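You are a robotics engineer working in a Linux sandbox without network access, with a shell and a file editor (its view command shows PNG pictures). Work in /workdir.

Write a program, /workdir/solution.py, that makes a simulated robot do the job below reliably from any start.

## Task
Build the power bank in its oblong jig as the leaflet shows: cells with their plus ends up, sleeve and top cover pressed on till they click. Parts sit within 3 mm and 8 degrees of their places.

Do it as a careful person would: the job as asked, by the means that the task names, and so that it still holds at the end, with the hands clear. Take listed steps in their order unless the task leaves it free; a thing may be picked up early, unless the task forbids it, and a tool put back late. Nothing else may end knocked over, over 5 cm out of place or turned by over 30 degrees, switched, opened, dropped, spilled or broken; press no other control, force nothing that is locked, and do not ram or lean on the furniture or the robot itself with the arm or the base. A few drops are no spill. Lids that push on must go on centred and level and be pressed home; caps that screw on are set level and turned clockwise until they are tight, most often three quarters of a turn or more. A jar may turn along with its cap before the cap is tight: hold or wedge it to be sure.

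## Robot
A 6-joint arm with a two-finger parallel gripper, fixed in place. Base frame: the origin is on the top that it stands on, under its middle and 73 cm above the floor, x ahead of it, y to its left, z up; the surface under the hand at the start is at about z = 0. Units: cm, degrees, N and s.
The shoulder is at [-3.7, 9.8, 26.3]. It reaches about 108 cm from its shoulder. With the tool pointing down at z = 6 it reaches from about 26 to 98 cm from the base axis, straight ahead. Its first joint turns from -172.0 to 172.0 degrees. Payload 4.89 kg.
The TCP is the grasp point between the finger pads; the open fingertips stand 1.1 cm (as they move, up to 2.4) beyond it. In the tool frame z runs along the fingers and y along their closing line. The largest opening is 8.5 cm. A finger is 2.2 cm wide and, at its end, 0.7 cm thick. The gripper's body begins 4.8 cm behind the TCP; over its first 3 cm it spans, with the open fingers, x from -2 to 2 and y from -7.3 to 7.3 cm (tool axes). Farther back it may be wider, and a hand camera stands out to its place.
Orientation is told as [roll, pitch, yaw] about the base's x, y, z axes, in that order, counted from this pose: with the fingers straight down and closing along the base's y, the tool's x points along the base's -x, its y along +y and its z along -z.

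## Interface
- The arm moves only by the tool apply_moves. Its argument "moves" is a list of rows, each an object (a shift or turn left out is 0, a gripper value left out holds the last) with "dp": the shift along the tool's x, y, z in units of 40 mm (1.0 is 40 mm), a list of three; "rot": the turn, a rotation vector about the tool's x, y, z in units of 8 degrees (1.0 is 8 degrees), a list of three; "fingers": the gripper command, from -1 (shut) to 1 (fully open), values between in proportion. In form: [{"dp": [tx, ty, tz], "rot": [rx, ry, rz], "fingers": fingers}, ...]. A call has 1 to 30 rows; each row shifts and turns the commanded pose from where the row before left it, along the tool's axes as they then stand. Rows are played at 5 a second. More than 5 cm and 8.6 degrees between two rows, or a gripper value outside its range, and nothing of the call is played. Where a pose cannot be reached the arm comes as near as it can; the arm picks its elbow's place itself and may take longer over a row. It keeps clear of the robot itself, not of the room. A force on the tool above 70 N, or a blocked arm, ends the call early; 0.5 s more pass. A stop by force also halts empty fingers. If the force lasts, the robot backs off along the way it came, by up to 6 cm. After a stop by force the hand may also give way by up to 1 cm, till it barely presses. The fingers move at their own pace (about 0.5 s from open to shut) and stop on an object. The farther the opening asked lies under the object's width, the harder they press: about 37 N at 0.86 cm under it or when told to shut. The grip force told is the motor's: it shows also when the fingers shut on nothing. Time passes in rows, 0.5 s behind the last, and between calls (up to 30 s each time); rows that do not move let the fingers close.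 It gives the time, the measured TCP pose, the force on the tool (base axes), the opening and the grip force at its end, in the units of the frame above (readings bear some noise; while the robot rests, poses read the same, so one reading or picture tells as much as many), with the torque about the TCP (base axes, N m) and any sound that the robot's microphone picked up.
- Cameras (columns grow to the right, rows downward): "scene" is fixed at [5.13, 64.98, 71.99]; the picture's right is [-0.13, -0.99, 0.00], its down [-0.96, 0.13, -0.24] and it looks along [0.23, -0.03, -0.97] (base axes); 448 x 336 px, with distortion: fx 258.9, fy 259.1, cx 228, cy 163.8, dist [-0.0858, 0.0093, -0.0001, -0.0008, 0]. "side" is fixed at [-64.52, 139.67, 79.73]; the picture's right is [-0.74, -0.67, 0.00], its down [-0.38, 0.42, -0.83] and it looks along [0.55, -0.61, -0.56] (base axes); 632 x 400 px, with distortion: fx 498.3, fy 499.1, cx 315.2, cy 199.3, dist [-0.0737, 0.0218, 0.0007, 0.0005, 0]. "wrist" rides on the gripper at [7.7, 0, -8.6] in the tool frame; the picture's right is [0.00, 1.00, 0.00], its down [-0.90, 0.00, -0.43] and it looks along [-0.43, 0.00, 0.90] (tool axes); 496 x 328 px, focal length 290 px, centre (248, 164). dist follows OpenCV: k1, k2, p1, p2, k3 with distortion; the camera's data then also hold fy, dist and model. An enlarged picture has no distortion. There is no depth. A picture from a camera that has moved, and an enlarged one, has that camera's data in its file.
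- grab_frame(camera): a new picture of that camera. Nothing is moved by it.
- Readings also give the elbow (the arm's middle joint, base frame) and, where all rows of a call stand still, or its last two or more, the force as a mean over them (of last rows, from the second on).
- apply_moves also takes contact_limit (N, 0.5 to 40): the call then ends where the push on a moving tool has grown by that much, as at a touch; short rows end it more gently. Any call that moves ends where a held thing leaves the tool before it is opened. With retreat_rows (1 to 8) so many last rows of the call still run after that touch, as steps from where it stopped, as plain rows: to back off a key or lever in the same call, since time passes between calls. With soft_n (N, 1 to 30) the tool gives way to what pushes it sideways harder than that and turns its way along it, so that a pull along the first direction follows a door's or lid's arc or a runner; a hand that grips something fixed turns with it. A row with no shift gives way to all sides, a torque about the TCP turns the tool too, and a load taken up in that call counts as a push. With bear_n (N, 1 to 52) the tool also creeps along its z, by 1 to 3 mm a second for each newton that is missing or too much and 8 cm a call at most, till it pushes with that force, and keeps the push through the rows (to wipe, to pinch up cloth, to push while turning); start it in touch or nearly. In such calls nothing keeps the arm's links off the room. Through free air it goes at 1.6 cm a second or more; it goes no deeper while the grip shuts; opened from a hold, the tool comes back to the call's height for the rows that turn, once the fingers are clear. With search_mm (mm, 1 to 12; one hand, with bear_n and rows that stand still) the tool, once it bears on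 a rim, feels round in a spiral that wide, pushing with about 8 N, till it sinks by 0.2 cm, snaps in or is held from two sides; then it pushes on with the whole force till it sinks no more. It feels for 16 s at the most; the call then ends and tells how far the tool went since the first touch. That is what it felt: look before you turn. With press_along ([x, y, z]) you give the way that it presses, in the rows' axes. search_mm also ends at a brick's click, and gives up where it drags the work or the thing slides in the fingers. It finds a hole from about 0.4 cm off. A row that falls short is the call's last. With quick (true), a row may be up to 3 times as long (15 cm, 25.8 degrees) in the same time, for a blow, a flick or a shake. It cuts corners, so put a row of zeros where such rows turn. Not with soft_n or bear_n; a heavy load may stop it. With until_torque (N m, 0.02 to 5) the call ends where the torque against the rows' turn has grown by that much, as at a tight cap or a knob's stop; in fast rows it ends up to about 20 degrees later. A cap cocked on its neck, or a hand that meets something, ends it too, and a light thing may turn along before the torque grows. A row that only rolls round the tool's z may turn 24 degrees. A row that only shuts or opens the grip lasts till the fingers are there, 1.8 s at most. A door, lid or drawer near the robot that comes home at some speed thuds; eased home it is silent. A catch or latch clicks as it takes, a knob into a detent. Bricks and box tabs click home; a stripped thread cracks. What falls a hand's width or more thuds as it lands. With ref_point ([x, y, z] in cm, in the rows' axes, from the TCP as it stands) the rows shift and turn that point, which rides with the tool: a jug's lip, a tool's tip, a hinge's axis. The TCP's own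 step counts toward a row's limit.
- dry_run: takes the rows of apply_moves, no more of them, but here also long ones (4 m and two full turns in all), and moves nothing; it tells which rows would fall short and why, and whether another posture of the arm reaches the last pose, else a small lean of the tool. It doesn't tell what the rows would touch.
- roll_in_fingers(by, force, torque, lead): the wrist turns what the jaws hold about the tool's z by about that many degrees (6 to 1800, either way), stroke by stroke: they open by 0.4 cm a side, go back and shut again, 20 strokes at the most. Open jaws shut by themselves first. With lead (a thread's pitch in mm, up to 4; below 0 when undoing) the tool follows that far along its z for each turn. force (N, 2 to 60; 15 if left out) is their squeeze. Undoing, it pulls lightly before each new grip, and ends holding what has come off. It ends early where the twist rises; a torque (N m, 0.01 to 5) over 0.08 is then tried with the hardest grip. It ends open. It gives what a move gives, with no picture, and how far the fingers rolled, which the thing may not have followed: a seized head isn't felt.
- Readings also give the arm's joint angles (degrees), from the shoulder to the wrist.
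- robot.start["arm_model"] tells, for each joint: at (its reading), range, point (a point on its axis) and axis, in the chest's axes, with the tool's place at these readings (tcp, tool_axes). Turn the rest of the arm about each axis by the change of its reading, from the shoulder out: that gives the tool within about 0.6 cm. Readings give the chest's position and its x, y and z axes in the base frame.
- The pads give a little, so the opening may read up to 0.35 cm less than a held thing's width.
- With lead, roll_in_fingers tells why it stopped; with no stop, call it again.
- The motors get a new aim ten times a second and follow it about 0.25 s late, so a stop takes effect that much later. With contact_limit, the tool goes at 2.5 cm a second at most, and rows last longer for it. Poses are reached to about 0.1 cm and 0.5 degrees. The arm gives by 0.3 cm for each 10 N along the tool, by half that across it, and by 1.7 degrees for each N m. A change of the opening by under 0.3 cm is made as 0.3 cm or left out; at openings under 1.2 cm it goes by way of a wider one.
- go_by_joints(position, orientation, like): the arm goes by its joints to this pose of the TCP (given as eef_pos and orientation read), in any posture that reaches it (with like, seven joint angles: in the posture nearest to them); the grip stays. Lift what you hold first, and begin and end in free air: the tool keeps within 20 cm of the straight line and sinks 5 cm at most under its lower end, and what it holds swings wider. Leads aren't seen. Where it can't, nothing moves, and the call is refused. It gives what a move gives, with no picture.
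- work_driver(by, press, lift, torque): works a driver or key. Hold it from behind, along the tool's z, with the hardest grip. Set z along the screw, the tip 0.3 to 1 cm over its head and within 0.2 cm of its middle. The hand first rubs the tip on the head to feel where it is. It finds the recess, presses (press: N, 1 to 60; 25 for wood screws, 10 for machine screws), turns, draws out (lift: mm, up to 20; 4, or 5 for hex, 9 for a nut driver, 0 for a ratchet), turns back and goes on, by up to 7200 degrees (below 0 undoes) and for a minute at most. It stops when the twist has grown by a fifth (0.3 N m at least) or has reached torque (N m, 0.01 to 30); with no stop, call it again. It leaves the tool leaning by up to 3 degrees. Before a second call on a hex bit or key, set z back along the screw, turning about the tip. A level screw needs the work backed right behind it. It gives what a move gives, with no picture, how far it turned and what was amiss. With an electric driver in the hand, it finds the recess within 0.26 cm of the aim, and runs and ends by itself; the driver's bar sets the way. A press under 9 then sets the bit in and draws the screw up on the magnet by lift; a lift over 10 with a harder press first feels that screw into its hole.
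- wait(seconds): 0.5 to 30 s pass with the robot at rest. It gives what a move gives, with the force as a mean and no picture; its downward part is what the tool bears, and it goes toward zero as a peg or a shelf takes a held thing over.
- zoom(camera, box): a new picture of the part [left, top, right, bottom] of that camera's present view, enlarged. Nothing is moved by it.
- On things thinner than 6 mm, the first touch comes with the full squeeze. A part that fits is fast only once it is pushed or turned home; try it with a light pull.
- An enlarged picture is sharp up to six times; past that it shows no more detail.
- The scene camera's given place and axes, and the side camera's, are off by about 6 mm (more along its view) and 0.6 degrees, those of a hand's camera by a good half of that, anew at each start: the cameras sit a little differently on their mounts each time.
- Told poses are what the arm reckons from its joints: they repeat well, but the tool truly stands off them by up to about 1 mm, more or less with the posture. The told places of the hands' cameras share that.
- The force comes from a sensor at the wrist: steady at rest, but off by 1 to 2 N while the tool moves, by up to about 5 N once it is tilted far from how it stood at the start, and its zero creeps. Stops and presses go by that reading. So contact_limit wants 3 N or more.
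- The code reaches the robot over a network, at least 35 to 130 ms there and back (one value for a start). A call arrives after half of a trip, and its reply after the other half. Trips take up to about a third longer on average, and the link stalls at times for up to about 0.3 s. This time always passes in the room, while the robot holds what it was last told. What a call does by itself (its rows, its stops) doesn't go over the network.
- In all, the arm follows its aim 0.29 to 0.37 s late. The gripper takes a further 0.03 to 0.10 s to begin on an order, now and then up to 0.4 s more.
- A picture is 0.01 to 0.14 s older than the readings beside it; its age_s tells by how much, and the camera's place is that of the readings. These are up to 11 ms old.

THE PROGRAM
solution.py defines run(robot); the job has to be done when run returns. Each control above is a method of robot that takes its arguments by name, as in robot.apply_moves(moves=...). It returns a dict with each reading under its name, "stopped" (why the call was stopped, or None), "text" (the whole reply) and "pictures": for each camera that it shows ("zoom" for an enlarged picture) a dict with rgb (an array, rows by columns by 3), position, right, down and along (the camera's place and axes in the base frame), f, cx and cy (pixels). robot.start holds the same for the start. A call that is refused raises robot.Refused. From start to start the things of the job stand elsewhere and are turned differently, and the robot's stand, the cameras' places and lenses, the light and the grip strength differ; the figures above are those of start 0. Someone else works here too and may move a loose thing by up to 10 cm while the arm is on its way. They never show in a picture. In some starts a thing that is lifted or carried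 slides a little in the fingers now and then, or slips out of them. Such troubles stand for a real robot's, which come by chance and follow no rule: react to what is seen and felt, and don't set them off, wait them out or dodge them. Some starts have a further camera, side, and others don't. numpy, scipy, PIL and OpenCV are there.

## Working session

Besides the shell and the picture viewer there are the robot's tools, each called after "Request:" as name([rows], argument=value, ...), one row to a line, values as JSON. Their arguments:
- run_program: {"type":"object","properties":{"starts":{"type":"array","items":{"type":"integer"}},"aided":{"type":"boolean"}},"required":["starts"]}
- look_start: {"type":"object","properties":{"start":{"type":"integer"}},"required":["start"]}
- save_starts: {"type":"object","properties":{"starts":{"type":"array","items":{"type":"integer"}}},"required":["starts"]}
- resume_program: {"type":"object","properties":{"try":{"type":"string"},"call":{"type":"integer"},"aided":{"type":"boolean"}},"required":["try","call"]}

Start 0 reads:
time: 0.0
eef_pos: [29.91, 42.64, 29.99]
orientation: [0.0, -0.1, 0.0]
ft_force: [0.0, 0.0, 0.0]
moment: [0.0, 0.0, 0.0]
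grip_width: 8.52
grip_force: 0.0
joint angles: [44.8, 0.8, 0.0, 111.1, 112.0, 90.0, 44.8]
elbow: [5.9, 0.91, 68.79]
chest position: [-0.01, 0.01, 26.3]
chest axes: [[1.0, -0.0002, 0.0], [0.0002, 1.0, 0.0], [0.0, 0.0, 1.0]]
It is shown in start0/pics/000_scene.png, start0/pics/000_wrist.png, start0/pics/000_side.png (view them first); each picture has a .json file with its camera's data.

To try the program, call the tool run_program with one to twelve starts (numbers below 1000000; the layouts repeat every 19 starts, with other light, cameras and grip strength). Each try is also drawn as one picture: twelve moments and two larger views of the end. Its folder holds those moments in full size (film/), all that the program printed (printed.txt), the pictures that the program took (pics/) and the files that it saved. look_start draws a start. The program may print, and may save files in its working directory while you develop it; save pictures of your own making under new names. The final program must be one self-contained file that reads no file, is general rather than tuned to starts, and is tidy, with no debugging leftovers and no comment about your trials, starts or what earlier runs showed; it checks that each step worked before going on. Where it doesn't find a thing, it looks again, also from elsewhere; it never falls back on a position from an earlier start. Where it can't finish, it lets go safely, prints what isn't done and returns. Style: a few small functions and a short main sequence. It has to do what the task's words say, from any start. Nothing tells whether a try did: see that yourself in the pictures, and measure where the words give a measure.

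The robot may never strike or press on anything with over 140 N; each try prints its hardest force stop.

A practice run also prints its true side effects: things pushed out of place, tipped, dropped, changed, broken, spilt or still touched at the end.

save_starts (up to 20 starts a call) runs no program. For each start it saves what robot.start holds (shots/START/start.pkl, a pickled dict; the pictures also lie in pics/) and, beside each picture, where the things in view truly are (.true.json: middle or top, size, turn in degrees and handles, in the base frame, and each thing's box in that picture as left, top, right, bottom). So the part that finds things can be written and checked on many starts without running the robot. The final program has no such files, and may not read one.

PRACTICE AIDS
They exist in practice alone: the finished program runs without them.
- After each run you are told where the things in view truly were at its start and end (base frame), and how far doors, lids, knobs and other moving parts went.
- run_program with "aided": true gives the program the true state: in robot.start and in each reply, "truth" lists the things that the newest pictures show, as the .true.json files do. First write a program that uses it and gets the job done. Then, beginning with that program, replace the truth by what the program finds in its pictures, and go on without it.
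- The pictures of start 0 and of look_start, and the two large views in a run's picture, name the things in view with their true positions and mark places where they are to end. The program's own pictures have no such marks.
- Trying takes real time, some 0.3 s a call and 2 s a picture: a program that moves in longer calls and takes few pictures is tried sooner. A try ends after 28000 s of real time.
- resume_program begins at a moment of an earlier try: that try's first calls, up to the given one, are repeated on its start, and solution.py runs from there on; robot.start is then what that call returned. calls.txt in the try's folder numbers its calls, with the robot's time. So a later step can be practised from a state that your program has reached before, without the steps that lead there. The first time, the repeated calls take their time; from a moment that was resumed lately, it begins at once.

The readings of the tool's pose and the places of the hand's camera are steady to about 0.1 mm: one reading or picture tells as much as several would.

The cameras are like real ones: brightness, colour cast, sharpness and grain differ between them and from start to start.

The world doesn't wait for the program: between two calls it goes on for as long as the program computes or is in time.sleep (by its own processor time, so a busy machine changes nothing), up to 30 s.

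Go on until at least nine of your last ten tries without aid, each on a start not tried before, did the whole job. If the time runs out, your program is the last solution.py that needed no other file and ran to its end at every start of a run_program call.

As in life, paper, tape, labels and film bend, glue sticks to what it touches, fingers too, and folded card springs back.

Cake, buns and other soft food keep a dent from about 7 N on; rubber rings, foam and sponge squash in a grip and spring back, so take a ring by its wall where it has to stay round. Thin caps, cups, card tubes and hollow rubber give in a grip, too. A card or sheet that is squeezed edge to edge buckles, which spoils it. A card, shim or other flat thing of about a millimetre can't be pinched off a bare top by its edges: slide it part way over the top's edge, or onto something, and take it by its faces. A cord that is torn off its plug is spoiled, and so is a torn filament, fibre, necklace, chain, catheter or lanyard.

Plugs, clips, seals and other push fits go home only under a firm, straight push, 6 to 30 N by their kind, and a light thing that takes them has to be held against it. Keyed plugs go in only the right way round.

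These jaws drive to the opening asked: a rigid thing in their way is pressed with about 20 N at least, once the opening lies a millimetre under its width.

```bash
cd /workdir; ls -laR . | head -50; for f in start0/pics/*.json; do echo $f; cat $f; echo; done; nproc; python3 -c "import cv2, numpy, scipy; print(cv2.__version__, numpy.__version__, scipy.__version__)"
```

```text
.:
total 16
drwxr-xr-x  4 agent agent 4096 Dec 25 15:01 .
drwxr-xr-x 22 root  root  4096 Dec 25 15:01 ..
drwxr-xr-x  2 agent agent 4096 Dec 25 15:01 pics
drwxr-xr-x  3 agent agent 4096 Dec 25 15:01 start0

./pics:
total 8
drwxr-xr-x 2 agent agent 4096 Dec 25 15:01 .
drwxr-xr-x 4 agent agent 4096 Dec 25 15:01 ..

./start0:
total 12
drwxr-xr-x 3 agent agent 4096 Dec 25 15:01 .
drwxr-xr-x 4 agent agent 4096 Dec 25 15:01 ..
drwxr-xr-x 2 agent agent 4096 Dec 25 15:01 pics

./start0/pics:
total 844
drwxr-xr-x 2 agent agent   4096 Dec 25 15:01 .
drwxr-xr-x 3 agent agent   4096 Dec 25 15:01 ..
-rw-r--r-- 1 agent agent    275 Jan  1  1970 000_scene.json
-rw-r--r-- 1 agent agent 236483 Jan  1  1970 000_scene.png
-rw-r--r-- 1 agent agent    276 Jan  1  1970 000_side.json
-rw-r--r-- 1 agent agent 361471 Jan  1  1970 000_side.png
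-rw-r--r-- 1 agent agent    187 Jan  1  1970 000_wrist.json
-rw-r--r-- 1 agent agent 241258 Jan  1  1970 000_wrist.png
start0/pics/000_scene.json
{"position": [5.13, 64.98, 71.99], "right": [-0.1331, -0.9911, 0.0], "down": [-0.9633, 0.1294, -0.2353], "along": [0.2332, -0.0313, -0.9719], "f": 258.9, "cx": 228.0, "cy": 163.8, "fy": 259.1, "dist": [-0.0858, 0.0093, -0.0001, -0.0008, 0], "model": "radial", "age_s": 0.031}
start0/pics/000_side.json
{"position": [-64.52, 139.67, 79.73], "right": [-0.7413, -0.6712, 0.0], "down": [-0.3791, 0.4187, -0.8252], "along": [0.5539, -0.6117, -0.5648], "f": 498.3, "cx": 315.2, "cy": 199.3, "fy": 499.1, "dist": [-0.0737, 0.0218, 0.0007, 0.0005, 0], "model": "radial", "age_s": 0.041}
start0/pics/000_wrist.json
{"position": [22.14, 42.78, 38.6], "right": [0.001, 1.0, 0.0008], "down": [0.902, -0.0013, 0.4317], "along": [0.4317, 0.0002, -0.902], "f": 289.7, "cx": 248.0, "cy": 164.0, "age_s": 0.05}
2
4.12.0 2.3.5 1.16.1
```

View /workdir/start0/pics/000_scene.png

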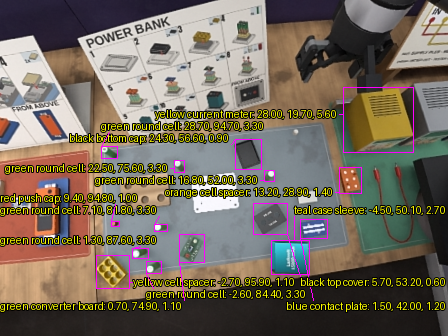

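View /workdir/start0/pics/000_wrist.png

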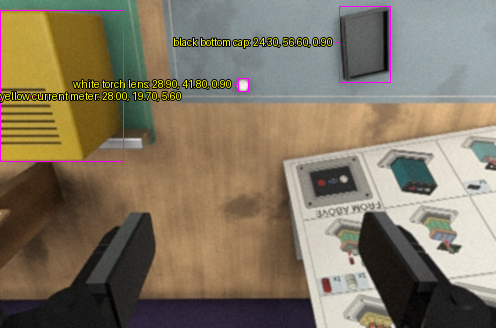

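View /workdir/start0/pics/000_side.png

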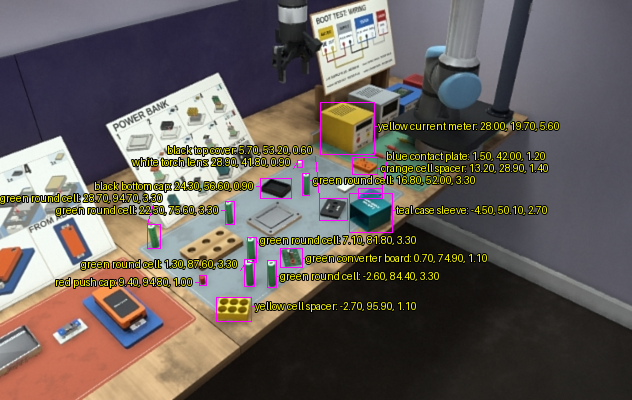

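Request:
save_starts(starts=[0,1,2,3,4,5,6,7,8,9,10,11,12,13,14,15,16,17,18])

```text
shots/0: start.pkl, pics/000_scene.true.json, pics/000_wrist.true.json, pics/000_side.true.json
shots/1: start.pkl, pics/000_scene.true.json, pics/000_wrist.true.json, pics/000_side.true.json
shots/2: start.pkl, pics/000_scene.true.json, pics/000_wrist.true.json, pics/000_side.true.json
shots/3: start.pkl, pics/000_scene.true.json, pics/000_wrist.true.json, pics/000_side.true.json
shots/4: start.pkl, pics/000_scene.true.json, pics/000_wrist.true.json, pics/000_side.true.json
shots/5: start.pkl, pics/000_scene.true.json, pics/000_wrist.true.json, pics/000_side.true.json
shots/6: start.pkl, pics/000_scene.true.json, pics/000_wrist.true.json, pics/000_side.true.json
shots/7: start.pkl, pics/000_scene.true.json, pics/000_wrist.true.json, pics/000_side.true.json
shots/8: start.pkl, pics/000_scene.true.json, pics/000_wrist.true.json, pics/000_side.true.json
shots/9: start.pkl, pics/000_scene.true.json, pics/000_wrist.true.json, pics/000_side.true.json
shots/10: start.pkl, pics/000_scene.true.json, pics/000_wrist.true.json, pics/000_side.true.json
shots/11: start.pkl, pics/000_scene.true.json, pics/000_wrist.true.json, pics/000_side.true.json
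shots/12: start.pkl, pics/000_scene.true.json, pics/000_wrist.true.json, pics/000_side.true.json
shots/13: start.pkl, pics/000_scene.true.json, pics/000_wrist.true.json, pics/000_side.true.json
shots/14: start.pkl, pics/000_scene.true.json, pics/000_wrist.true.json, pics/000_side.true.json
shots/15: start.pkl, pics/000_scene.true.json, pics/000_wrist.true.json, pics/000_side.true.json
shots/16: start.pkl, pics/000_scene.true.json, pics/000_wrist.true.json, pics/000_side.true.json
shots/17: start.pkl, pics/000_scene.true.json, pics/000_wrist.true.json, pics/000_side.true.json
shots/18: start.pkl, pics/000_scene.true.json, pics/000_wrist.true.json, pics/000_side.true.json
```

```bash
cd /workdir; cat > solution.py <<'EOF'
import numpy as np
def run(robot):
    s = robot.start
    print({k: v for k, v in s.items() if k != 'pictures'})
    for box in ([75,15,275,120],[75,25,150,80],[135,20,210,75],[190,10,265,65],[90,60,165,115],[150,55,225,110],[200,45,275,100],[180,175,255,230],[85,120,345,300]):
        r = robot.zoom(camera='scene', box=box)
        p = r['pictures']['zoom']
        print(p['rgb'].shape, {k: v for k, v in p.items() if k != 'rgb'})
    print(r['text'])
EOF
```

```text
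(no output)
```

Request:
run_program(starts=[0], aided=true)

```text
start 0: the program ran to its end; ended at 1 s after 9 calls; force stops 0; side effects: none; picture: runs/002_start0/film.png
truly, at the start (base frame, cm): black bottom cap middle [24.3, 56.6, 0.9], turned -168.0 degrees; yellow cell spacer middle [-2.7, 95.9, 1.1], turned -141.0 degrees; green round cell middle [1.3, 87.6, 3.3], turned 132.0 degrees; green round cell middle [22.5, 75.6, 3.3], turned -137.0 degrees; green round cell middle [28.7, 94.7, 3.3], turned -94.0 degrees; green round cell middle [7.1, 81.8, 3.3], turned 154.0 degrees; green round cell middle [16.8, 52.0, 3.3], turned -45.0 degrees; green round cell middle [-2.6, 84.4, 3.3], turned -177.0 degrees; orange cell spacer middle [13.2, 28.9, 1.4], turned 1.0 degrees; blue contact plate middle [1.5, 42.0, 1.2], turned -90.0 degrees; green converter board middle [0.7, 74.9, 1.1], turned 145.0 degrees; red push cap middle [9.4, 94.8, 1.0], turned 53.0 degrees; white torch lens middle [28.9, 41.8, 0.9], turned 176.0 degrees; teal case sleeve middle [-4.5, 50.1, 2.7], turned 170.0 degrees; black top cover middle [5.7, 53.2, 0.6], turned 113.0 degrees; yellow current meter middle [28.0, 19.7, 5.6], turned -90.0 degrees
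truly, at the end (base frame, cm): black bottom cap middle [24.3, 56.6, 0.9], turned -168.0 degrees; yellow cell spacer middle [-2.7, 95.9, 1.1], turned -141.0 degrees; green round cell middle [1.3, 87.6, 3.3], turned 132.0 degrees; green round cell middle [22.5, 75.6, 3.3], turned -137.0 degrees; green round cell middle [28.7, 94.7, 3.3], turned -94.0 degrees; green round cell middle [7.1, 81.8, 3.3], turned 154.0 degrees; green round cell middle [16.8, 52.0, 3.3], turned -45.0 degrees; green round cell middle [-2.6, 84.4, 3.3], turned -177.0 degrees; orange cell spacer middle [13.2, 28.9, 1.4], turned 1.0 degrees; blue contact plate middle [1.5, 42.0, 1.2], turned -90.0 degrees; green converter board middle [0.7, 74.9, 1.1], turned 145.0 degrees; red push cap middle [9.4, 94.8, 1.0], turned 53.0 degrees; white torch lens middle [28.9, 41.8, 0.9], turned 176.0 degrees; teal case sleeve middle [-4.5, 50.1, 2.7], turned 170.0 degrees; black top cover middle [5.7, 53.2, 0.6], turned 113.0 degrees; yellow current meter middle [28.0, 19.7, 5.6], turned -90.0 degrees
0.709, 0.0], [-0.709, -0.7052, -0.0013], [0.0012, 0.0007, -1.0]], 'slides': [False, False, False, False, False, False, False], 'tcp': [29.9, 42.66, 3.69], 'tool_axes': [[-1.0, -0.0007, -0.0012], [-0.0007, 1.0, 0.0007], [0.0012, 0.0007, -1.0]]}}
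(333, 448, 3) {'position': array([ 5.13, 64.98, 71.99]), 'right': array([-0.1331, -0.9911,  0.    ]), 'down': array([-0.9633,  0.1294, -0.2353]), 'along': array([ 0.2332, -0.0313, -0.9719]), 'f': 549.4, 'cx': 344.6, 'cy': 380.7, 'age_s': 0.034}
(333, 448, 3) {'position': array([ 5.13, 64.98, 71.99]), 'right': array([-0.1331, -0.9911,  0.    ]), 'down': array([-0.9633,  0.1294, -0.2353]), 'along': array([ 0.2332, -0.0313, -0.9719]), 'f': 1396.9, 'cx': 874.2, 'cy': 792.0, 'age_s': 0.05}
(333, 448, 3) {'position': array([ 5.13, 64.98, 71.99]), 'right': array([-0.1331, -0.9911,  0.    ]), 'down': array([-0.9633,  0.1294, -0.2353]), 'along': array([ 0.2332, -0.0313, -0.9719]), 'f': 1444.8, 'cx': 544.0, 'cy': 833.2, 'age_s': 0.033}
(333, 448, 3) {'position': array([ 5.13, 64.98, 71.99]), 'right': array([-0.1331, -0.9911,  0.    ]), 'down': array([-0.9633,  0.1294, -0.2353]), 'along': array([ 0.2332, -0.0313, -0.9719]), 'f': 1463.0, 'cx': 226.3, 'cy': 897.9, 'age_s': 0.05}
(333, 448, 3) {'position': array([ 5.13, 64.98, 71.99]), 'right': array([-0.1331, -0.9911,  0.    ]), 'down': array([-0.9633,  0.1294, -0.2353]), 'along': array([ 0.2332, -0.0313, -0.9719]), 'f': 1451.4, 'cx': 803.6, 'cy': 606.2, 'age_s': 0.033}
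(333, 448, 3) {'position': array([ 5.13, 64.98, 71.99]), 'right': array([-0.1331, -0.9911,  0.    ]), 'down': array([-0.9633,  0.1294, -0.2353]), 'along': array([ 0.2332, -0.0313, -0.9719]), 'f': 1503.4, 'cx': 464.1, 'cy': 646.1, 'age_s': 0.039}
(333, 448, 3) {'position': array([ 5.13, 64.98, 71.99]), 'right': array([-0.1331, -0.9911,  0.    ]), 'down': array([-0.9633,  0.1294, -0.2353]), 'along': array([ 0.2332, -0.0313, -0.9719]), 'f': 1505.9, 'cx': 166.8, 'cy': 705.6, 'age_s': 0.033}
(333, 448, 3) {'position': array([ 5.13, 64.98, 71.99]), 'right': array([-0.1331, -0.9911,  0.    ]), 'down': array([-0.9633,  0.1294, -0.2353]), 'along': array([ 0.2332, -0.0313, -0.9719]), 'f': 1535.4, 'cx': 286.8, 'cy': -64.6, 'age_s': 0.036}
(333, 448, 3) {'position': array([ 5.13, 64.98, 71.99]), 'right': array([-0.1331, -0.9911,  0.    ]), 'down': array([-0.9633,  0.1294, -0.2353]), 'along': array([ 0.2332, -0.0313, -0.9719]), 'f': 424.9, 'cx': 246.9, 'cy': 85.6, 'age_s': 0.029}
1.64 times; it has an f, cx and cy of its own
```

```bash
cd /workdir; ls -R runs | head -60; head -c 6000 runs/002_start0/printed.txt; echo; cat shots/0/pics/000_scene.true.json; cat runs/002_start0/calls.txt
```

```text
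runs:
002_start0

runs/002_start0:
calls.txt
film
film.png
pics
printed.txt
solution.py

runs/002_start0/film:
00_0s.png
01_0s.png
02_0s.png
03_0s.png
04_0s.png
05_0s.png
06_1s.png
07_1s.png
08_1s.png
09_1s.png
10_1s.png
11_1s.png

runs/002_start0/pics:
000_scene.json
000_scene.png
000_side.json
000_side.png
000_wrist.json
000_wrist.png
001_zoom.json
001_zoom.png
002_zoom.json
002_zoom.png
003_zoom.json
003_zoom.png
004_zoom.json
004_zoom.png
005_zoom.json
005_zoom.png
006_zoom.json
006_zoom.png
007_zoom.json
007_zoom.png
008_zoom.json
008_zoom.png
009_zoom.json
009_zoom.png
{'stopped': None, 'text': 'time: 0.0\neef_pos: [29.91, 42.64, 29.99]\norientation: [0.0, -0.1, 0.0]\nft_force: [0.0, 0.0, 0.0]\nmoment: [0.0, 0.0, 0.0]\ngrip_width: 8.52\ngrip_force: 0.0\njoint angles: [44.8, 0.8, 0.0, 111.1, 112.0, 90.0, 44.8]\nelbow: [5.9, 0.91, 68.79]\nchest position: [-0.01, 0.01, 26.3]\nchest axes: [[1.0, -0.0002, 0.0], [0.0002, 1.0, 0.0], [0.0, 0.0, 1.0]]', 'time': 0.0, 'eef_pos': [29.91, 42.64, 29.99], 'orientation': [0.0, -0.1, 0.0], 'ft_force': [0.0, 0.0, 0.0], 'moment': [0.0, 0.0, 0.0], 'grip_width': 8.52, 'grip_force': 0.0, 'joint angles': [44.8, 0.8, 0.0, 111.1, 112.0, 90.0, 44.8], 'elbow': [5.9, 0.91, 68.79], 'chest position': [-0.01, 0.01, 26.3], 'chest axes': [[1.0, -0.0002, 0.0], [0.0002, 1.0, 0.0], [0.0, 0.0, 1.0]], 'truth': [{'name': 'black bottom cap', 'centre': [24.3, 56.6, 0.9], 'size': [7.5, 5.4, 1.8], 'yaw': -168.0, 'tilt': 0, 'foot_top_z': [0.0, 1.8]}, {'name': 'yellow cell spacer', 'centre': [-2.7, 95.9, 1.1], 'size': [6.6, 4.5, 2.2], 'yaw': -141.0, 'tilt': 0, 'foot_top_z': [0.0, 2.2]}, {'name': 'green round cell', 'centre': [1.3, 87.6, 3.3], 'size': [1.8, 1.8, 6.5], 'yaw': 132.0, 'tilt': 0, 'foot_top_z': [0.0, 6.5]}, {'name': 'green round cell', 'centre': [22.5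, 75.6, 3.3], 'size': [1.8, 1.8, 6.5], 'yaw': -137.0, 'tilt': 0, 'foot_top_z': [0.0, 6.5]}, {'name': 'green round cell', 'centre': [28.7, 94.7, 3.3], 'size': [1.8, 1.8, 6.5], 'yaw': -94.0, 'tilt': 0, 'foot_top_z': [0.0, 6.5]}, {'name': 'green round cell', 'centre': [7.1, 81.8, 3.3], 'size': [1.8, 1.8, 6.5], 'yaw': 154.0, 'tilt': 0, 'foot_top_z': [0.0, 6.5]}, {'name': 'green round cell', 'centre': [16.8, 52.0, 3.3], 'size': [1.8, 1.8, 6.5], 'yaw': -45.0, 'tilt': 0, 'foot_top_z': [0.0, 6.5]}, {'name': 'green round cell', 'centre': [-2.6, 84.4, 3.3], 'size': [1.8, 1.8, 6.5], 'yaw': -177.0, 'tilt': 0, 'foot_top_z': [0.0, 6.5]}, {'name': 'orange cell spacer', 'centre': [13.2, 28.9, 1.4], 'size': [6.6, 4.5, 2.7], 'yaw': 1.0, 'tilt': 0, 'foot_top_z': [0.0, 2.7]}, {'name': 'blue contact plate', 'centre': [1.5, 42.0, 1.2], 'size': [6.2, 4.1, 0.4], 'yaw': -90.0, 'tilt': 0, 'foot_top_z': [1.0, 1.4]}, {'name': 'green converter board', 'centre': [0.7, 74.9, 1.1], 'size': [6.2, 4.1, 2.2], 'yaw': 145.0, 'tilt': 0, 'foot_top_z': [0.0, 2.2]}, {'name': 'red push cap', 'centre': [9.4, 94.8, 1.0], 'size': [1.3, 1.3, 2.0], 'yaw': 53.0, 'tilt': 0, 'foot_top_z': [0.0, 2.0]}, {'name': 'white torch lens', 'centre': [28.9, 41.8, 0.9], 'size': [1.3, 1.3, 1.8], 'yaw': 176.0, 'tilt': 0, 'foot_top_z': [0.0, 1.8]}, {'name': 'teal case sleeve', 'centre': [-4.5, 50.1, 2.7], 'size': [7.5, 5.4, 8.2], 'yaw': 170.0, 'tilt': 90, 'foot_top_z': [0.0, 5.4]}, {'name': 'black top cover', 'centre': [5.7, 53.2, 0.6], 'size': [7.5, 5.4, 1.1], 'yaw': 113.0, 'tilt': 0, 'foot_top_z': [0.0, 1.1]}, {'name': 'yellow current meter', 'centre': [28.0, 19.7, 5.6], 'size': [11.5, 13.9, 11.2], 'yaw': -90.0, 'tilt': 0, 'foot_top_z': [0.0, 11.2]}], 'arm_model': {'at': [44.85, 0.84, 0.0, 111.05, 111.97, 90.02, 44.81], 'range': [[-170.0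, 170.0], [-95.0, 112.0], [0.0, 0.0], [2.0, 164.0], [-66.0, 273.0], [-170.0, 170.0], [-175.0, 175.0]], 'point': [[6.0, 0.0, 0.0], [-3.73, 9.78, 0.0], [-3.73, 9.78, 0.0], [5.95, 0.93, 42.5], [31.73, 26.59, 27.88], [22.78, 35.59, 27.88], [29.88, 42.65, 17.9]], 'axis': [[0.0, 0.0, 1.0], [-0.7052, 0.709, 0.0], [0.0, 0.0, 0.0], [-0.7052, 0.709, 0.0], [0.7052, -0.709, 0.0], [-0.709, -0.7052, -0.0013], [0.0012, 0.0007, -1.0]], 'slides': [False, False, False, False, False, False, False], 'tcp': [29.9, 42.66, 3.69], 'tool_axes': [[-1.0, -0.0007, -0.0012], [-0.0007, 1.0, 0.0007], [0.0012, 0.0007, -1.0]]}}
(333, 448, 3) {'position': array([ 5.13, 64.98, 71.99]), 'right': array([-0.1331, -0.9911,  0.    ]), 'down': array([-0.9633,  0.1294, -0.2353]), 'along': array([ 0.2332, -0.0313, -0.9719]), 'f': 549.4, 'cx': 344.6, 'cy': 380.7, 'age_s': 0.034}
(333, 448, 3) {'position': array([ 5.13, 64.98, 71.99]), 'right': array([-0.1331, -0.9911,  0.    ]), 'down': array([-0.9633,  0.1294, -0.2353]), 'along': array([ 0.2332, -0.0313, -0.9719]), 'f': 1396.9, 'cx': 874.2, 'cy': 792.0, 'age_s': 0.05}
(333, 448, 3) {'position': array([ 5.13, 64.98, 71.99]), 'right': array([-0.1331, -0.9911,  0.    ]), 'down': array([-0.9633,  0.1294, -0.2353]), 'along': array([ 0.2332, -0.0313, -0.9719]), 'f': 1444.8, 'cx': 544.0, 'cy': 833.2, 'age_s': 0.033}
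(333, 448, 3) {'position': array([ 5.13, 64.98, 71.99]), 'right': array([-0.1331, -0.9911,  0.    ]), 'down': array([-0.9633,  0.1294, -0.2353]), 'along': array([ 0.2332, -0.0313, -0.9719]), 'f': 1463.0, 'cx': 226.3, 'cy': 897.9, 'age_s': 0.05}
(333, 448, 3) {'position': array([ 5.13, 64.98, 71.99]), 'right': array([-0.1331, -0.9911,  0.    ]), 'down': array([-0.9633,  0.1294, -0.2353]), 'along': array([ 0.2332, -0.0313, -0.9719]), 'f': 1451.4, 'cx': 803.6, 'cy': 606.2, 'age_s': 0.033}
(333, 448, 3) {'position': array([ 5.13, 64.98, 71.99]), 'right': array([-0.1331, -0.9911,  0.    ]), 'down': array([-0.9633,  0.1294, -0.2353]), 'along': array([ 0.2332, -0.0313, -0.9719]), 'f': 1503.4, 'cx': 464.1, 'cy': 646.1, 'age_s': 0.039}
(333, 448, 3) {'position': array([ 5.13, 64.98, 71.99]), 'right': array([-0.1331, -0.9911,  0.    ]), 'down': array([-0.9633,  0.1294, -0.2353]), 'along': array([ 0.2332, -0.0313, -0.9719]), 'f': 1505.9, 'cx': 166.8, 'cy': 705.6, 'age_s': 0.033}
(333, 448, 3) {'position': array([ 5.13, 64.98, 71.99]), 'right': array([-0.1331, -0.9911,  0.    ]), 'down': array([-0.9633,  0.1294, -0.2353]), 'along': array([ 0.2332, -0.0313, -0.9719]), 'f': 1535.4, 'cx': 286.8, 'cy': -64.6, 'age_s': 0.036}
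(333, 448, 3) {'position': array([ 5.13, 64.98, 71.99]), 'right': array([-0.1331, -0.9911,  0.    ]), 'down': array([-0.9633,  0.1294, -0.2353]), 'along': array([ 0.2332, -0.0313, -0.9719]), 'f': 424.9, 'cx': 246.9, 'cy': 85.6, 'age_s': 0.029}
1.64 times; it has an f, cx and cy of its own

{"time_s": 0.0, "things": [{"name": "black bottom cap", "centre": [24.3, 56.6, 0.9], "size": [7.5, 5.4, 1.8], "yaw": -168.0, "tilt": 0, "foot_top_z": [0.0, 1.8], "box": [235, 139, 261, 169]}, {"name": "yellow cell spacer", "centre": [-2.7, 95.9, 1.1], "size": [6.6, 4.5, 2.2], "yaw": -141.0, "tilt": 0, "foot_top_z": [0.0, 2.2], "box": [96, 255, 129, 288]}, {"name": "green round cell", "centre": [1.3, 87.6, 3.3], "size": [1.8, 1.8, 6.5], "yaw": 132.0, "tilt": 0, "foot_top_z": [0.0, 6.5], "box": [132, 248, 148, 258]}, {"name": "green round cell", "centre": [22.5, 75.6, 3.3], "size": [1.8, 1.8, 6.5], "yaw": -137.0, "tilt": 0, "foot_top_z": [0.0, 6.5], "box": [174, 160, 184, 172]}, {"name": "green round cell", "centre": [28.7, 94.7, 3.3], "size": [1.8, 1.8, 6.5], "yaw": -94.0, "tilt": 0, "foot_top_z": [0.0, 6.5], "box": [101, 146, 117, 158]}, {"name": "green round cell", "centre": [7.1, 81.8, 3.3], "size": [1.8, 1.8, 6.5], "yaw": 154.0, "tilt": 0, "foot_top_z": [0.0, 6.5], "box": [154, 224, 167, 231]}, {"name": "green round cell", "centre": [16.8, 52.0, 3.3], "size": [1.8, 1.8, 6.5], "yaw": -45.0, "tilt": 0, "foot_top_z": [0.0, 6.5], "box": [264, 170, 274, 181]}, {"name": "green round cell", "centre": [-2.6, 84.4, 3.3], "size": [1.8, 1.8, 6.5], "yaw": -177.0, "tilt": 0, "foot_top_z": [0.0, 6.5], "box": [146, 261, 161, 273]}, {"name": "orange cell spacer", "centre": [13.2, 28.9, 1.4], "size": [6.6, 4.5, 2.7], "yaw": 1.0, "tilt": 0, "foot_top_z": [0.0, 2.7], "box": [339, 167, 361, 193]}, {"name":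 "blue contact plate", "centre": [1.5, 42.0, 1.2], "size": [6.2, 4.1, 0.4], "yaw": -90.0, "tilt": 0, "foot_top_z": [1.0, 1.4], "box": [300, 219, 327, 238]}, {"name": "green converter board", "centre": [0.7, 74.9, 1.1], "size": [6.2, 4.1, 2.2], "yaw": 145.0, "tilt": 0, "foot_top_z": [0.0, 2.2], "box": [179, 234, 204, 262]}, {"name": "red push cap", "centre": [9.4, 94.8, 1.0], "size": [1.3, 1.3, 2.0], "yaw": 53.0, "tilt": 0, "foot_top_z": [0.0, 2.0], "box": [111, 221, 119, 226]}, {"name": "white torch lens", "centre": [28.9, 41.8, 0.9], "size": [1.3, 1.3, 1.8], "yaw": 176.0, "tilt": 0, "foot_top_z": [0.0, 1.8]}, {"name": "teal case sleeve", "centre": [-4.5, 50.1, 2.7], "size": [7.5, 5.4, 8.2], "yaw": 170.0, "tilt": 90, "foot_top_z": [0.0, 5.4], "box": [271, 240, 309, 274]}, {"name": "black top cover", "centre": [5.7, 53.2, 0.6], "size": [7.5, 5.4, 1.1], "yaw": 113.0, "tilt": 0, "foot_top_z": [0.0, 1.1], "box": [253, 203, 287, 234]}, {"name": "yellow current meter", "centre": [28.0, 19.7, 5.6], "size": [11.5, 13.9, 11.2], "yaw": -90.0, "tilt": 0, "foot_top_z": [0.0, 11.2], "box": [343, 87, 413, 152]}]}1 0.1 s zoom
2 0.1 s zoom
3 0.2 s zoom
4 0.2 s zoom
5 0.3 s zoom
6 0.3 s zoom
7 0.4 s zoom
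8 0.4 s zoom
9 0.5 s zoom
```

```bash
cd /workdir; mkdir -p tools tmp; cat > tools/mont.py <<'EOF'
import sys, cv2, numpy as np
def mont(files, out, cols=3, scale=1.0):
    ims=[cv2.imread(f) if isinstance(f,str) else f for f in files]
    ims=[cv2.resize(i,None,fx=scale,fy=scale,interpolation=cv2.INTER_CUBIC if scale>1 else cv2.INTER_AREA) for i in ims]
    h=max(i.shape[0] for i in ims); w=max(i.shape[1] for i in ims)
    rows=(len(ims)+cols-1)//cols
    M=np.zeros((rows*h,cols*w,3),np.uint8)
    for k,i in enumerate(ims):
        M[k//cols*h:k//cols*h+i.shape[0],k%cols*w:k%cols*w+i.shape[1]]=i
    cv2.imwrite(out,M)
if __name__=='__main__':
    mont(sys.argv[4:],sys.argv[1],int(sys.argv[2]),float(sys.argv[3]))
EOF
python3 tools/mont.py tmp/a.png 3 1.3 runs/002_start0/pics/00[1-9]_zoom.png
```

```text
(no output)
```

View /workdir/tmp/a.png

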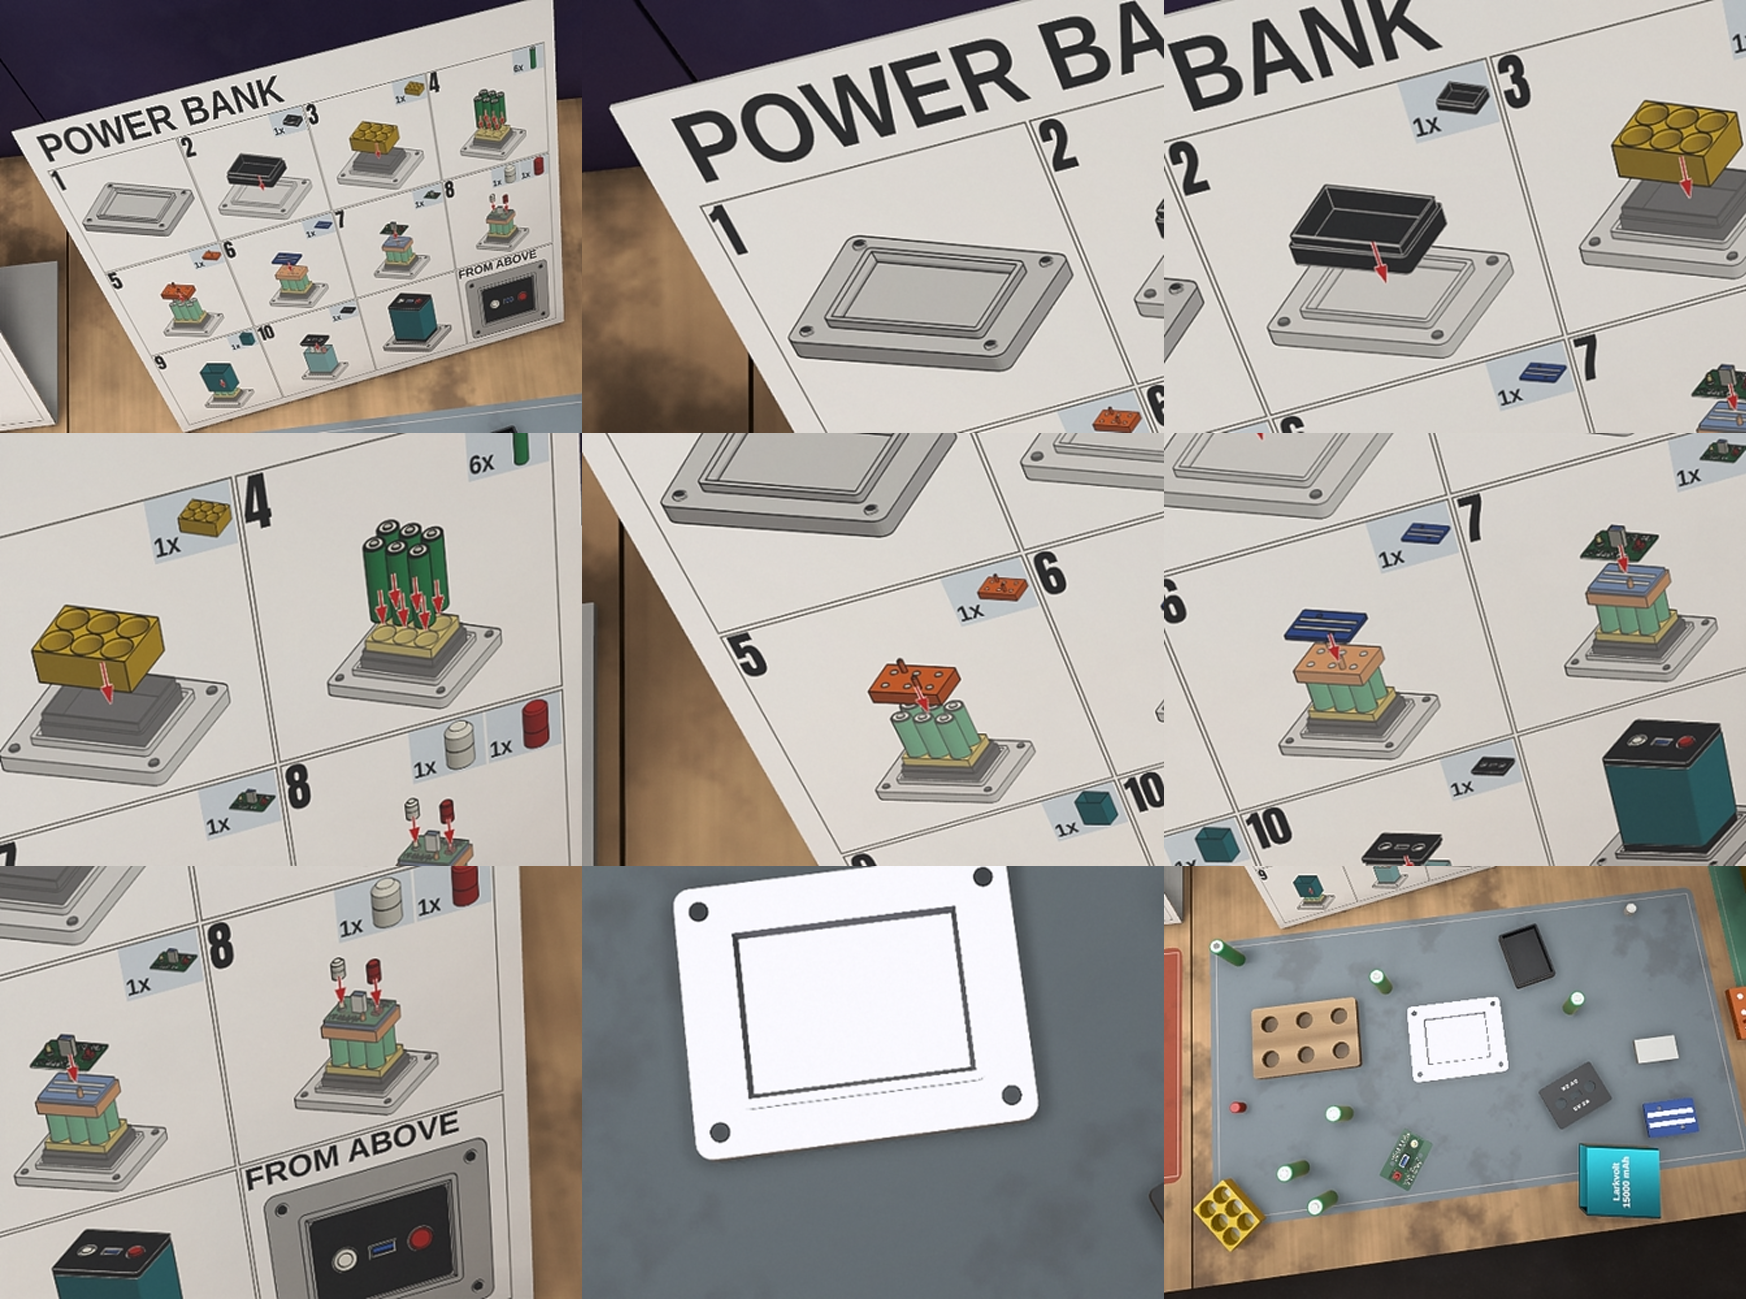

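```bash
cd /workdir; ls shots/0 shots/0/pics; cat > tools/ov.py <<'EOF'
import pickle, cv2, numpy as np, json, sys
sys.path.insert(0,'tools')
from mont import mont
ims=[]
for i in range(19):
    s=pickle.load(open(f'shots/{i}/start.pkl','rb'))
    p=s['pictures']
    print(i, s['eef_pos'], s['orientation'], s['joint angles'], {k:(v['rgb'].shape, np.round(v['position'],0).tolist(), v['f']) for k,v in p.items()})
    im=cv2.cvtColor(p['scene']['rgb'],cv2.COLOR_RGB2BGR).copy()
    cv2.putText(im,str(i),(5,25),0,1,(0,255,255),2)
    ims.append(im)
mont(ims[:9],'tmp/a.png',3,1.3); mont(ims[9:],'tmp/b.png',4,1.1)
EOF
python3 tools/ov.py
```

```text
shots/0:
pics
start.pkl

shots/0/pics:
000_scene.json
000_scene.png
000_scene.true.json
000_side.json
000_side.png
000_side.true.json
000_wrist.json
000_wrist.png
000_wrist.true.json
0 [29.91, 42.64, 29.99] [0.0, -0.1, 0.0] [44.8, 0.8, 0.0, 111.1, 112.0, 90.0, 44.8] {'scene': ((336, 448, 3), [5.0, 65.0, 72.0], 258.9), 'wrist': ((328, 496, 3), [22.0, 43.0, 39.0], 289.7), 'side': ((400, 632, 3), [-65.0, 140.0, 80.0], 498.3)}
1 [-6.46, 61.6, 27.14] [0.0, 0.0, 0.0] [89.1, 20.7, 0.0, 91.3, 112.1, 90.0, 89.1] {'scene': ((336, 448, 3), [40.0, 50.0, 72.0], 191.0), 'wrist': ((328, 496, 3), [-14.0, 62.0, 36.0], 289.7), 'side': ((400, 632, 3), [-16.0, 111.0, 88.0], 498.3)}
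2 [45.38, 26.15, 31.02] [0.0, 0.0, 0.0] [17.1, -2.0, 0.0, 112.2, 110.2, 90.0, 17.1] {'scene': ((336, 448, 3), [5.0, -50.0, 56.0], 229.1), 'wrist': ((328, 496, 3), [38.0, 26.0, 40.0], 289.7), 'side': ((400, 632, 3), [145.0, -22.0, 72.0], 457.6)}
3 [36.8, -51.83, 31.5] [0.0, 0.0, 0.0] [-72.1, 15.5, 0.0, 91.6, 107.1, 90.0, -72.2] {'scene': ((336, 448, 3), [22.0, 50.0, 56.0], 239.5), 'wrist': ((328, 496, 3), [29.0, -52.0, 40.0], 289.7), 'side': ((400, 632, 3), [71.0, -114.0, 82.0], 430.7)}
4 [42.5, 9.08, 27.04] [0.0, -0.1, 0.0] [-6.9, -14.4, 0.0, 128.9, 114.6, 90.0, -6.9] {'scene': ((336, 448, 3), [22.0, -64.0, 56.0], 231.8), 'wrist': ((328, 496, 3), [35.0, 9.0, 36.0], 289.7), 'side': ((400, 632, 3), [18.0, -40.0, 59.0], 498.3)}
5 [50.09, -25.94, 29.52] [0.0, 0.0, -0.1] [-45.7, 4.3, 0.0, 108.2, 112.4, 90.0, -45.6] {'scene': ((336, 448, 3), [22.0, 50.0, 72.0], 232.0), 'wrist': ((328, 496, 3), [43.0, -26.0, 38.0], 289.7), 'side': ((400, 632, 3), [113.0, -15.0, 89.0], 434.1)}
6 [33.74, 44.49, 27.47] [-0.1, 0.0, 0.0] [43.3, 7.2, 0.0, 108.2, 115.3, 90.0, 43.3] {'scene': ((336, 448, 3), [22.0, 50.0, 56.0], 240.1), 'wrist': ((328, 496, 3), [26.0, 45.0, 36.0], 289.7), 'side': ((400, 632, 3), [-1.0, 25.0, 86.0], 415.7)}
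7 [42.05, 41.36, 23.96] [0.0, 0.1, -0.1] [34.8, 12.6, 0.0, 107.4, 119.9, 90.0, 34.8] {'scene': ((336, 448, 3), [22.0, 65.0, 72.0], 233.8), 'wrist': ((328, 496, 3), [34.0, 41.0, 33.0], 289.7), 'side': ((400, 632, 3), [-12.0, 124.0, 76.0], 397.0)}
8 [44.26, 1.33, 30.32] [0.0, 0.0, 0.0] [-18.5, -15.3, 0.0, 124.3, 109.0, 90.0, -18.5] {'scene': ((336, 448, 3), [40.0, -50.0, 72.0], 263.1), 'wrist': ((328, 496, 3), [37.0, 1.0, 39.0], 289.7), 'side': ((400, 632, 3), [149.0, -25.0, 64.0], 467.3)}
9 [45.82, 35.78, 26.9] [0.0, 0.0, 0.0] [27.4, 8.9, 0.0, 107.1, 116.0, 90.0, 27.4] {'scene': ((336, 448, 3), [5.0, 50.0, 56.0], 191.0), 'wrist': ((328, 496, 3), [38.0, 36.0, 36.0], 289.7), 'side': ((400, 632, 3), [-39.0, 110.0, 81.0], 382.5)}
10 [35.76, 40.72, 26.69] [0.0, 0.0, 0.1] [38.4, 5.0, 0.0, 111.9, 116.9, 90.0, 38.3] {'scene': ((336, 448, 3), [5.0, -50.0, 72.0], 209.9), 'wrist': ((328, 496, 3), [28.0, 41.0, 35.0], 289.7), 'side': ((400, 632, 3), [150.0, -54.0, 99.0], 498.3)}
11 [51.35, 37.32, 28.55] [0.0, 0.0, 0.0] [26.2, 14.8, 0.0, 97.2, 111.9, 90.0, 26.2] {'scene': ((336, 448, 3), [22.0, -64.0, 56.0], 225.8), 'wrist': ((328, 496, 3), [44.0, 37.0, 37.0], 289.7), 'side': ((400, 632, 3), [108.0, -38.0, 90.0], 447.1)}
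12 [46.2, 1.54, 30.61] [0.1, -0.1, -0.1] [-17.3, -12.4, 0.0, 121.7, 109.5, 89.9, -17.3] {'scene': ((336, 448, 3), [5.0, -64.0, 72.0], 260.3), 'wrist': ((328, 496, 3), [39.0, 2.0, 39.0], 289.7), 'side': ((400, 632, 3), [140.0, 6.0, 72.0], 389.4)}
13 [41.78, -20.82, 26.98] [0.0, 0.1, 0.1] [-49.0, -8.2, 0.0, 124.2, 115.9, 90.1, -49.1] {'scene': ((336, 448, 3), [22.0, 50.0, 56.0], 192.0), 'wrist': ((328, 496, 3), [34.0, -21.0, 36.0], 289.7), 'side': ((400, 632, 3), [143.0, -9.0, 58.0], 416.5)}
14 [37.72, -44.48, 29.61] [0.0, 0.0, 0.1] [-68.7, 8.9, 0.0, 102.8, 111.7, 90.0, -68.8] {'scene': ((336, 448, 3), [5.0, -65.0, 56.0], 266.9), 'wrist': ((328, 496, 3), [30.0, -44.0, 38.0], 289.7), 'side': ((400, 632, 3), [93.0, -107.0, 70.0], 410.9)}
15 [15.99, -49.67, 25.24] [0.0, 0.0, 0.1] [-94.0, 6.2, 0.0, 113.0, 119.2, 90.0, -94.0] {'scene': ((336, 448, 3), [22.0, -65.0, 56.0], 225.4), 'wrist': ((328, 496, 3), [8.0, -50.0, 34.0], 289.7), 'side': ((400, 632, 3), [59.0, -109.0, 86.0], 367.2)}
16 [60.14, -3.99, 28.97] [0.0, 0.0, 0.1] [-18.5, 8.7, 0.0, 104.0, 112.7, 90.0, -18.6] {'scene': ((336, 448, 3), [5.0, -65.0, 72.0], 258.5), 'wrist': ((328, 496, 3), [53.0, -4.0, 38.0], 289.7), 'side': ((400, 632, 3), [10.0, -39.0, 62.0], 489.8)}
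17 [38.12, -33.52, 24.32] [0.0, 0.0, 0.0] [-63.0, 1.2, 0.0, 119.9, 121.1, 90.1, -63.0] {'scene': ((336, 448, 3), [40.0, -50.0, 72.0], 229.8), 'wrist': ((328, 496, 3), [30.0, -33.0, 33.0], 289.7), 'side': ((400, 632, 3), [13.0, -17.0, 89.0], 498.3)}
18 [40.45, 21.63, 28.46] [0.0, 0.1, 0.0] [12.8, -10.3, 0.0, 123.6, 113.2, 90.0, 12.8] {'scene': ((336, 448, 3), [22.0, -65.0, 72.0], 246.3), 'wrist': ((328, 496, 3), [33.0, 21.0, 37.0], 289.7), 'side': ((400, 632, 3), [152.0, 1.0, 64.0], 449.5)}
```

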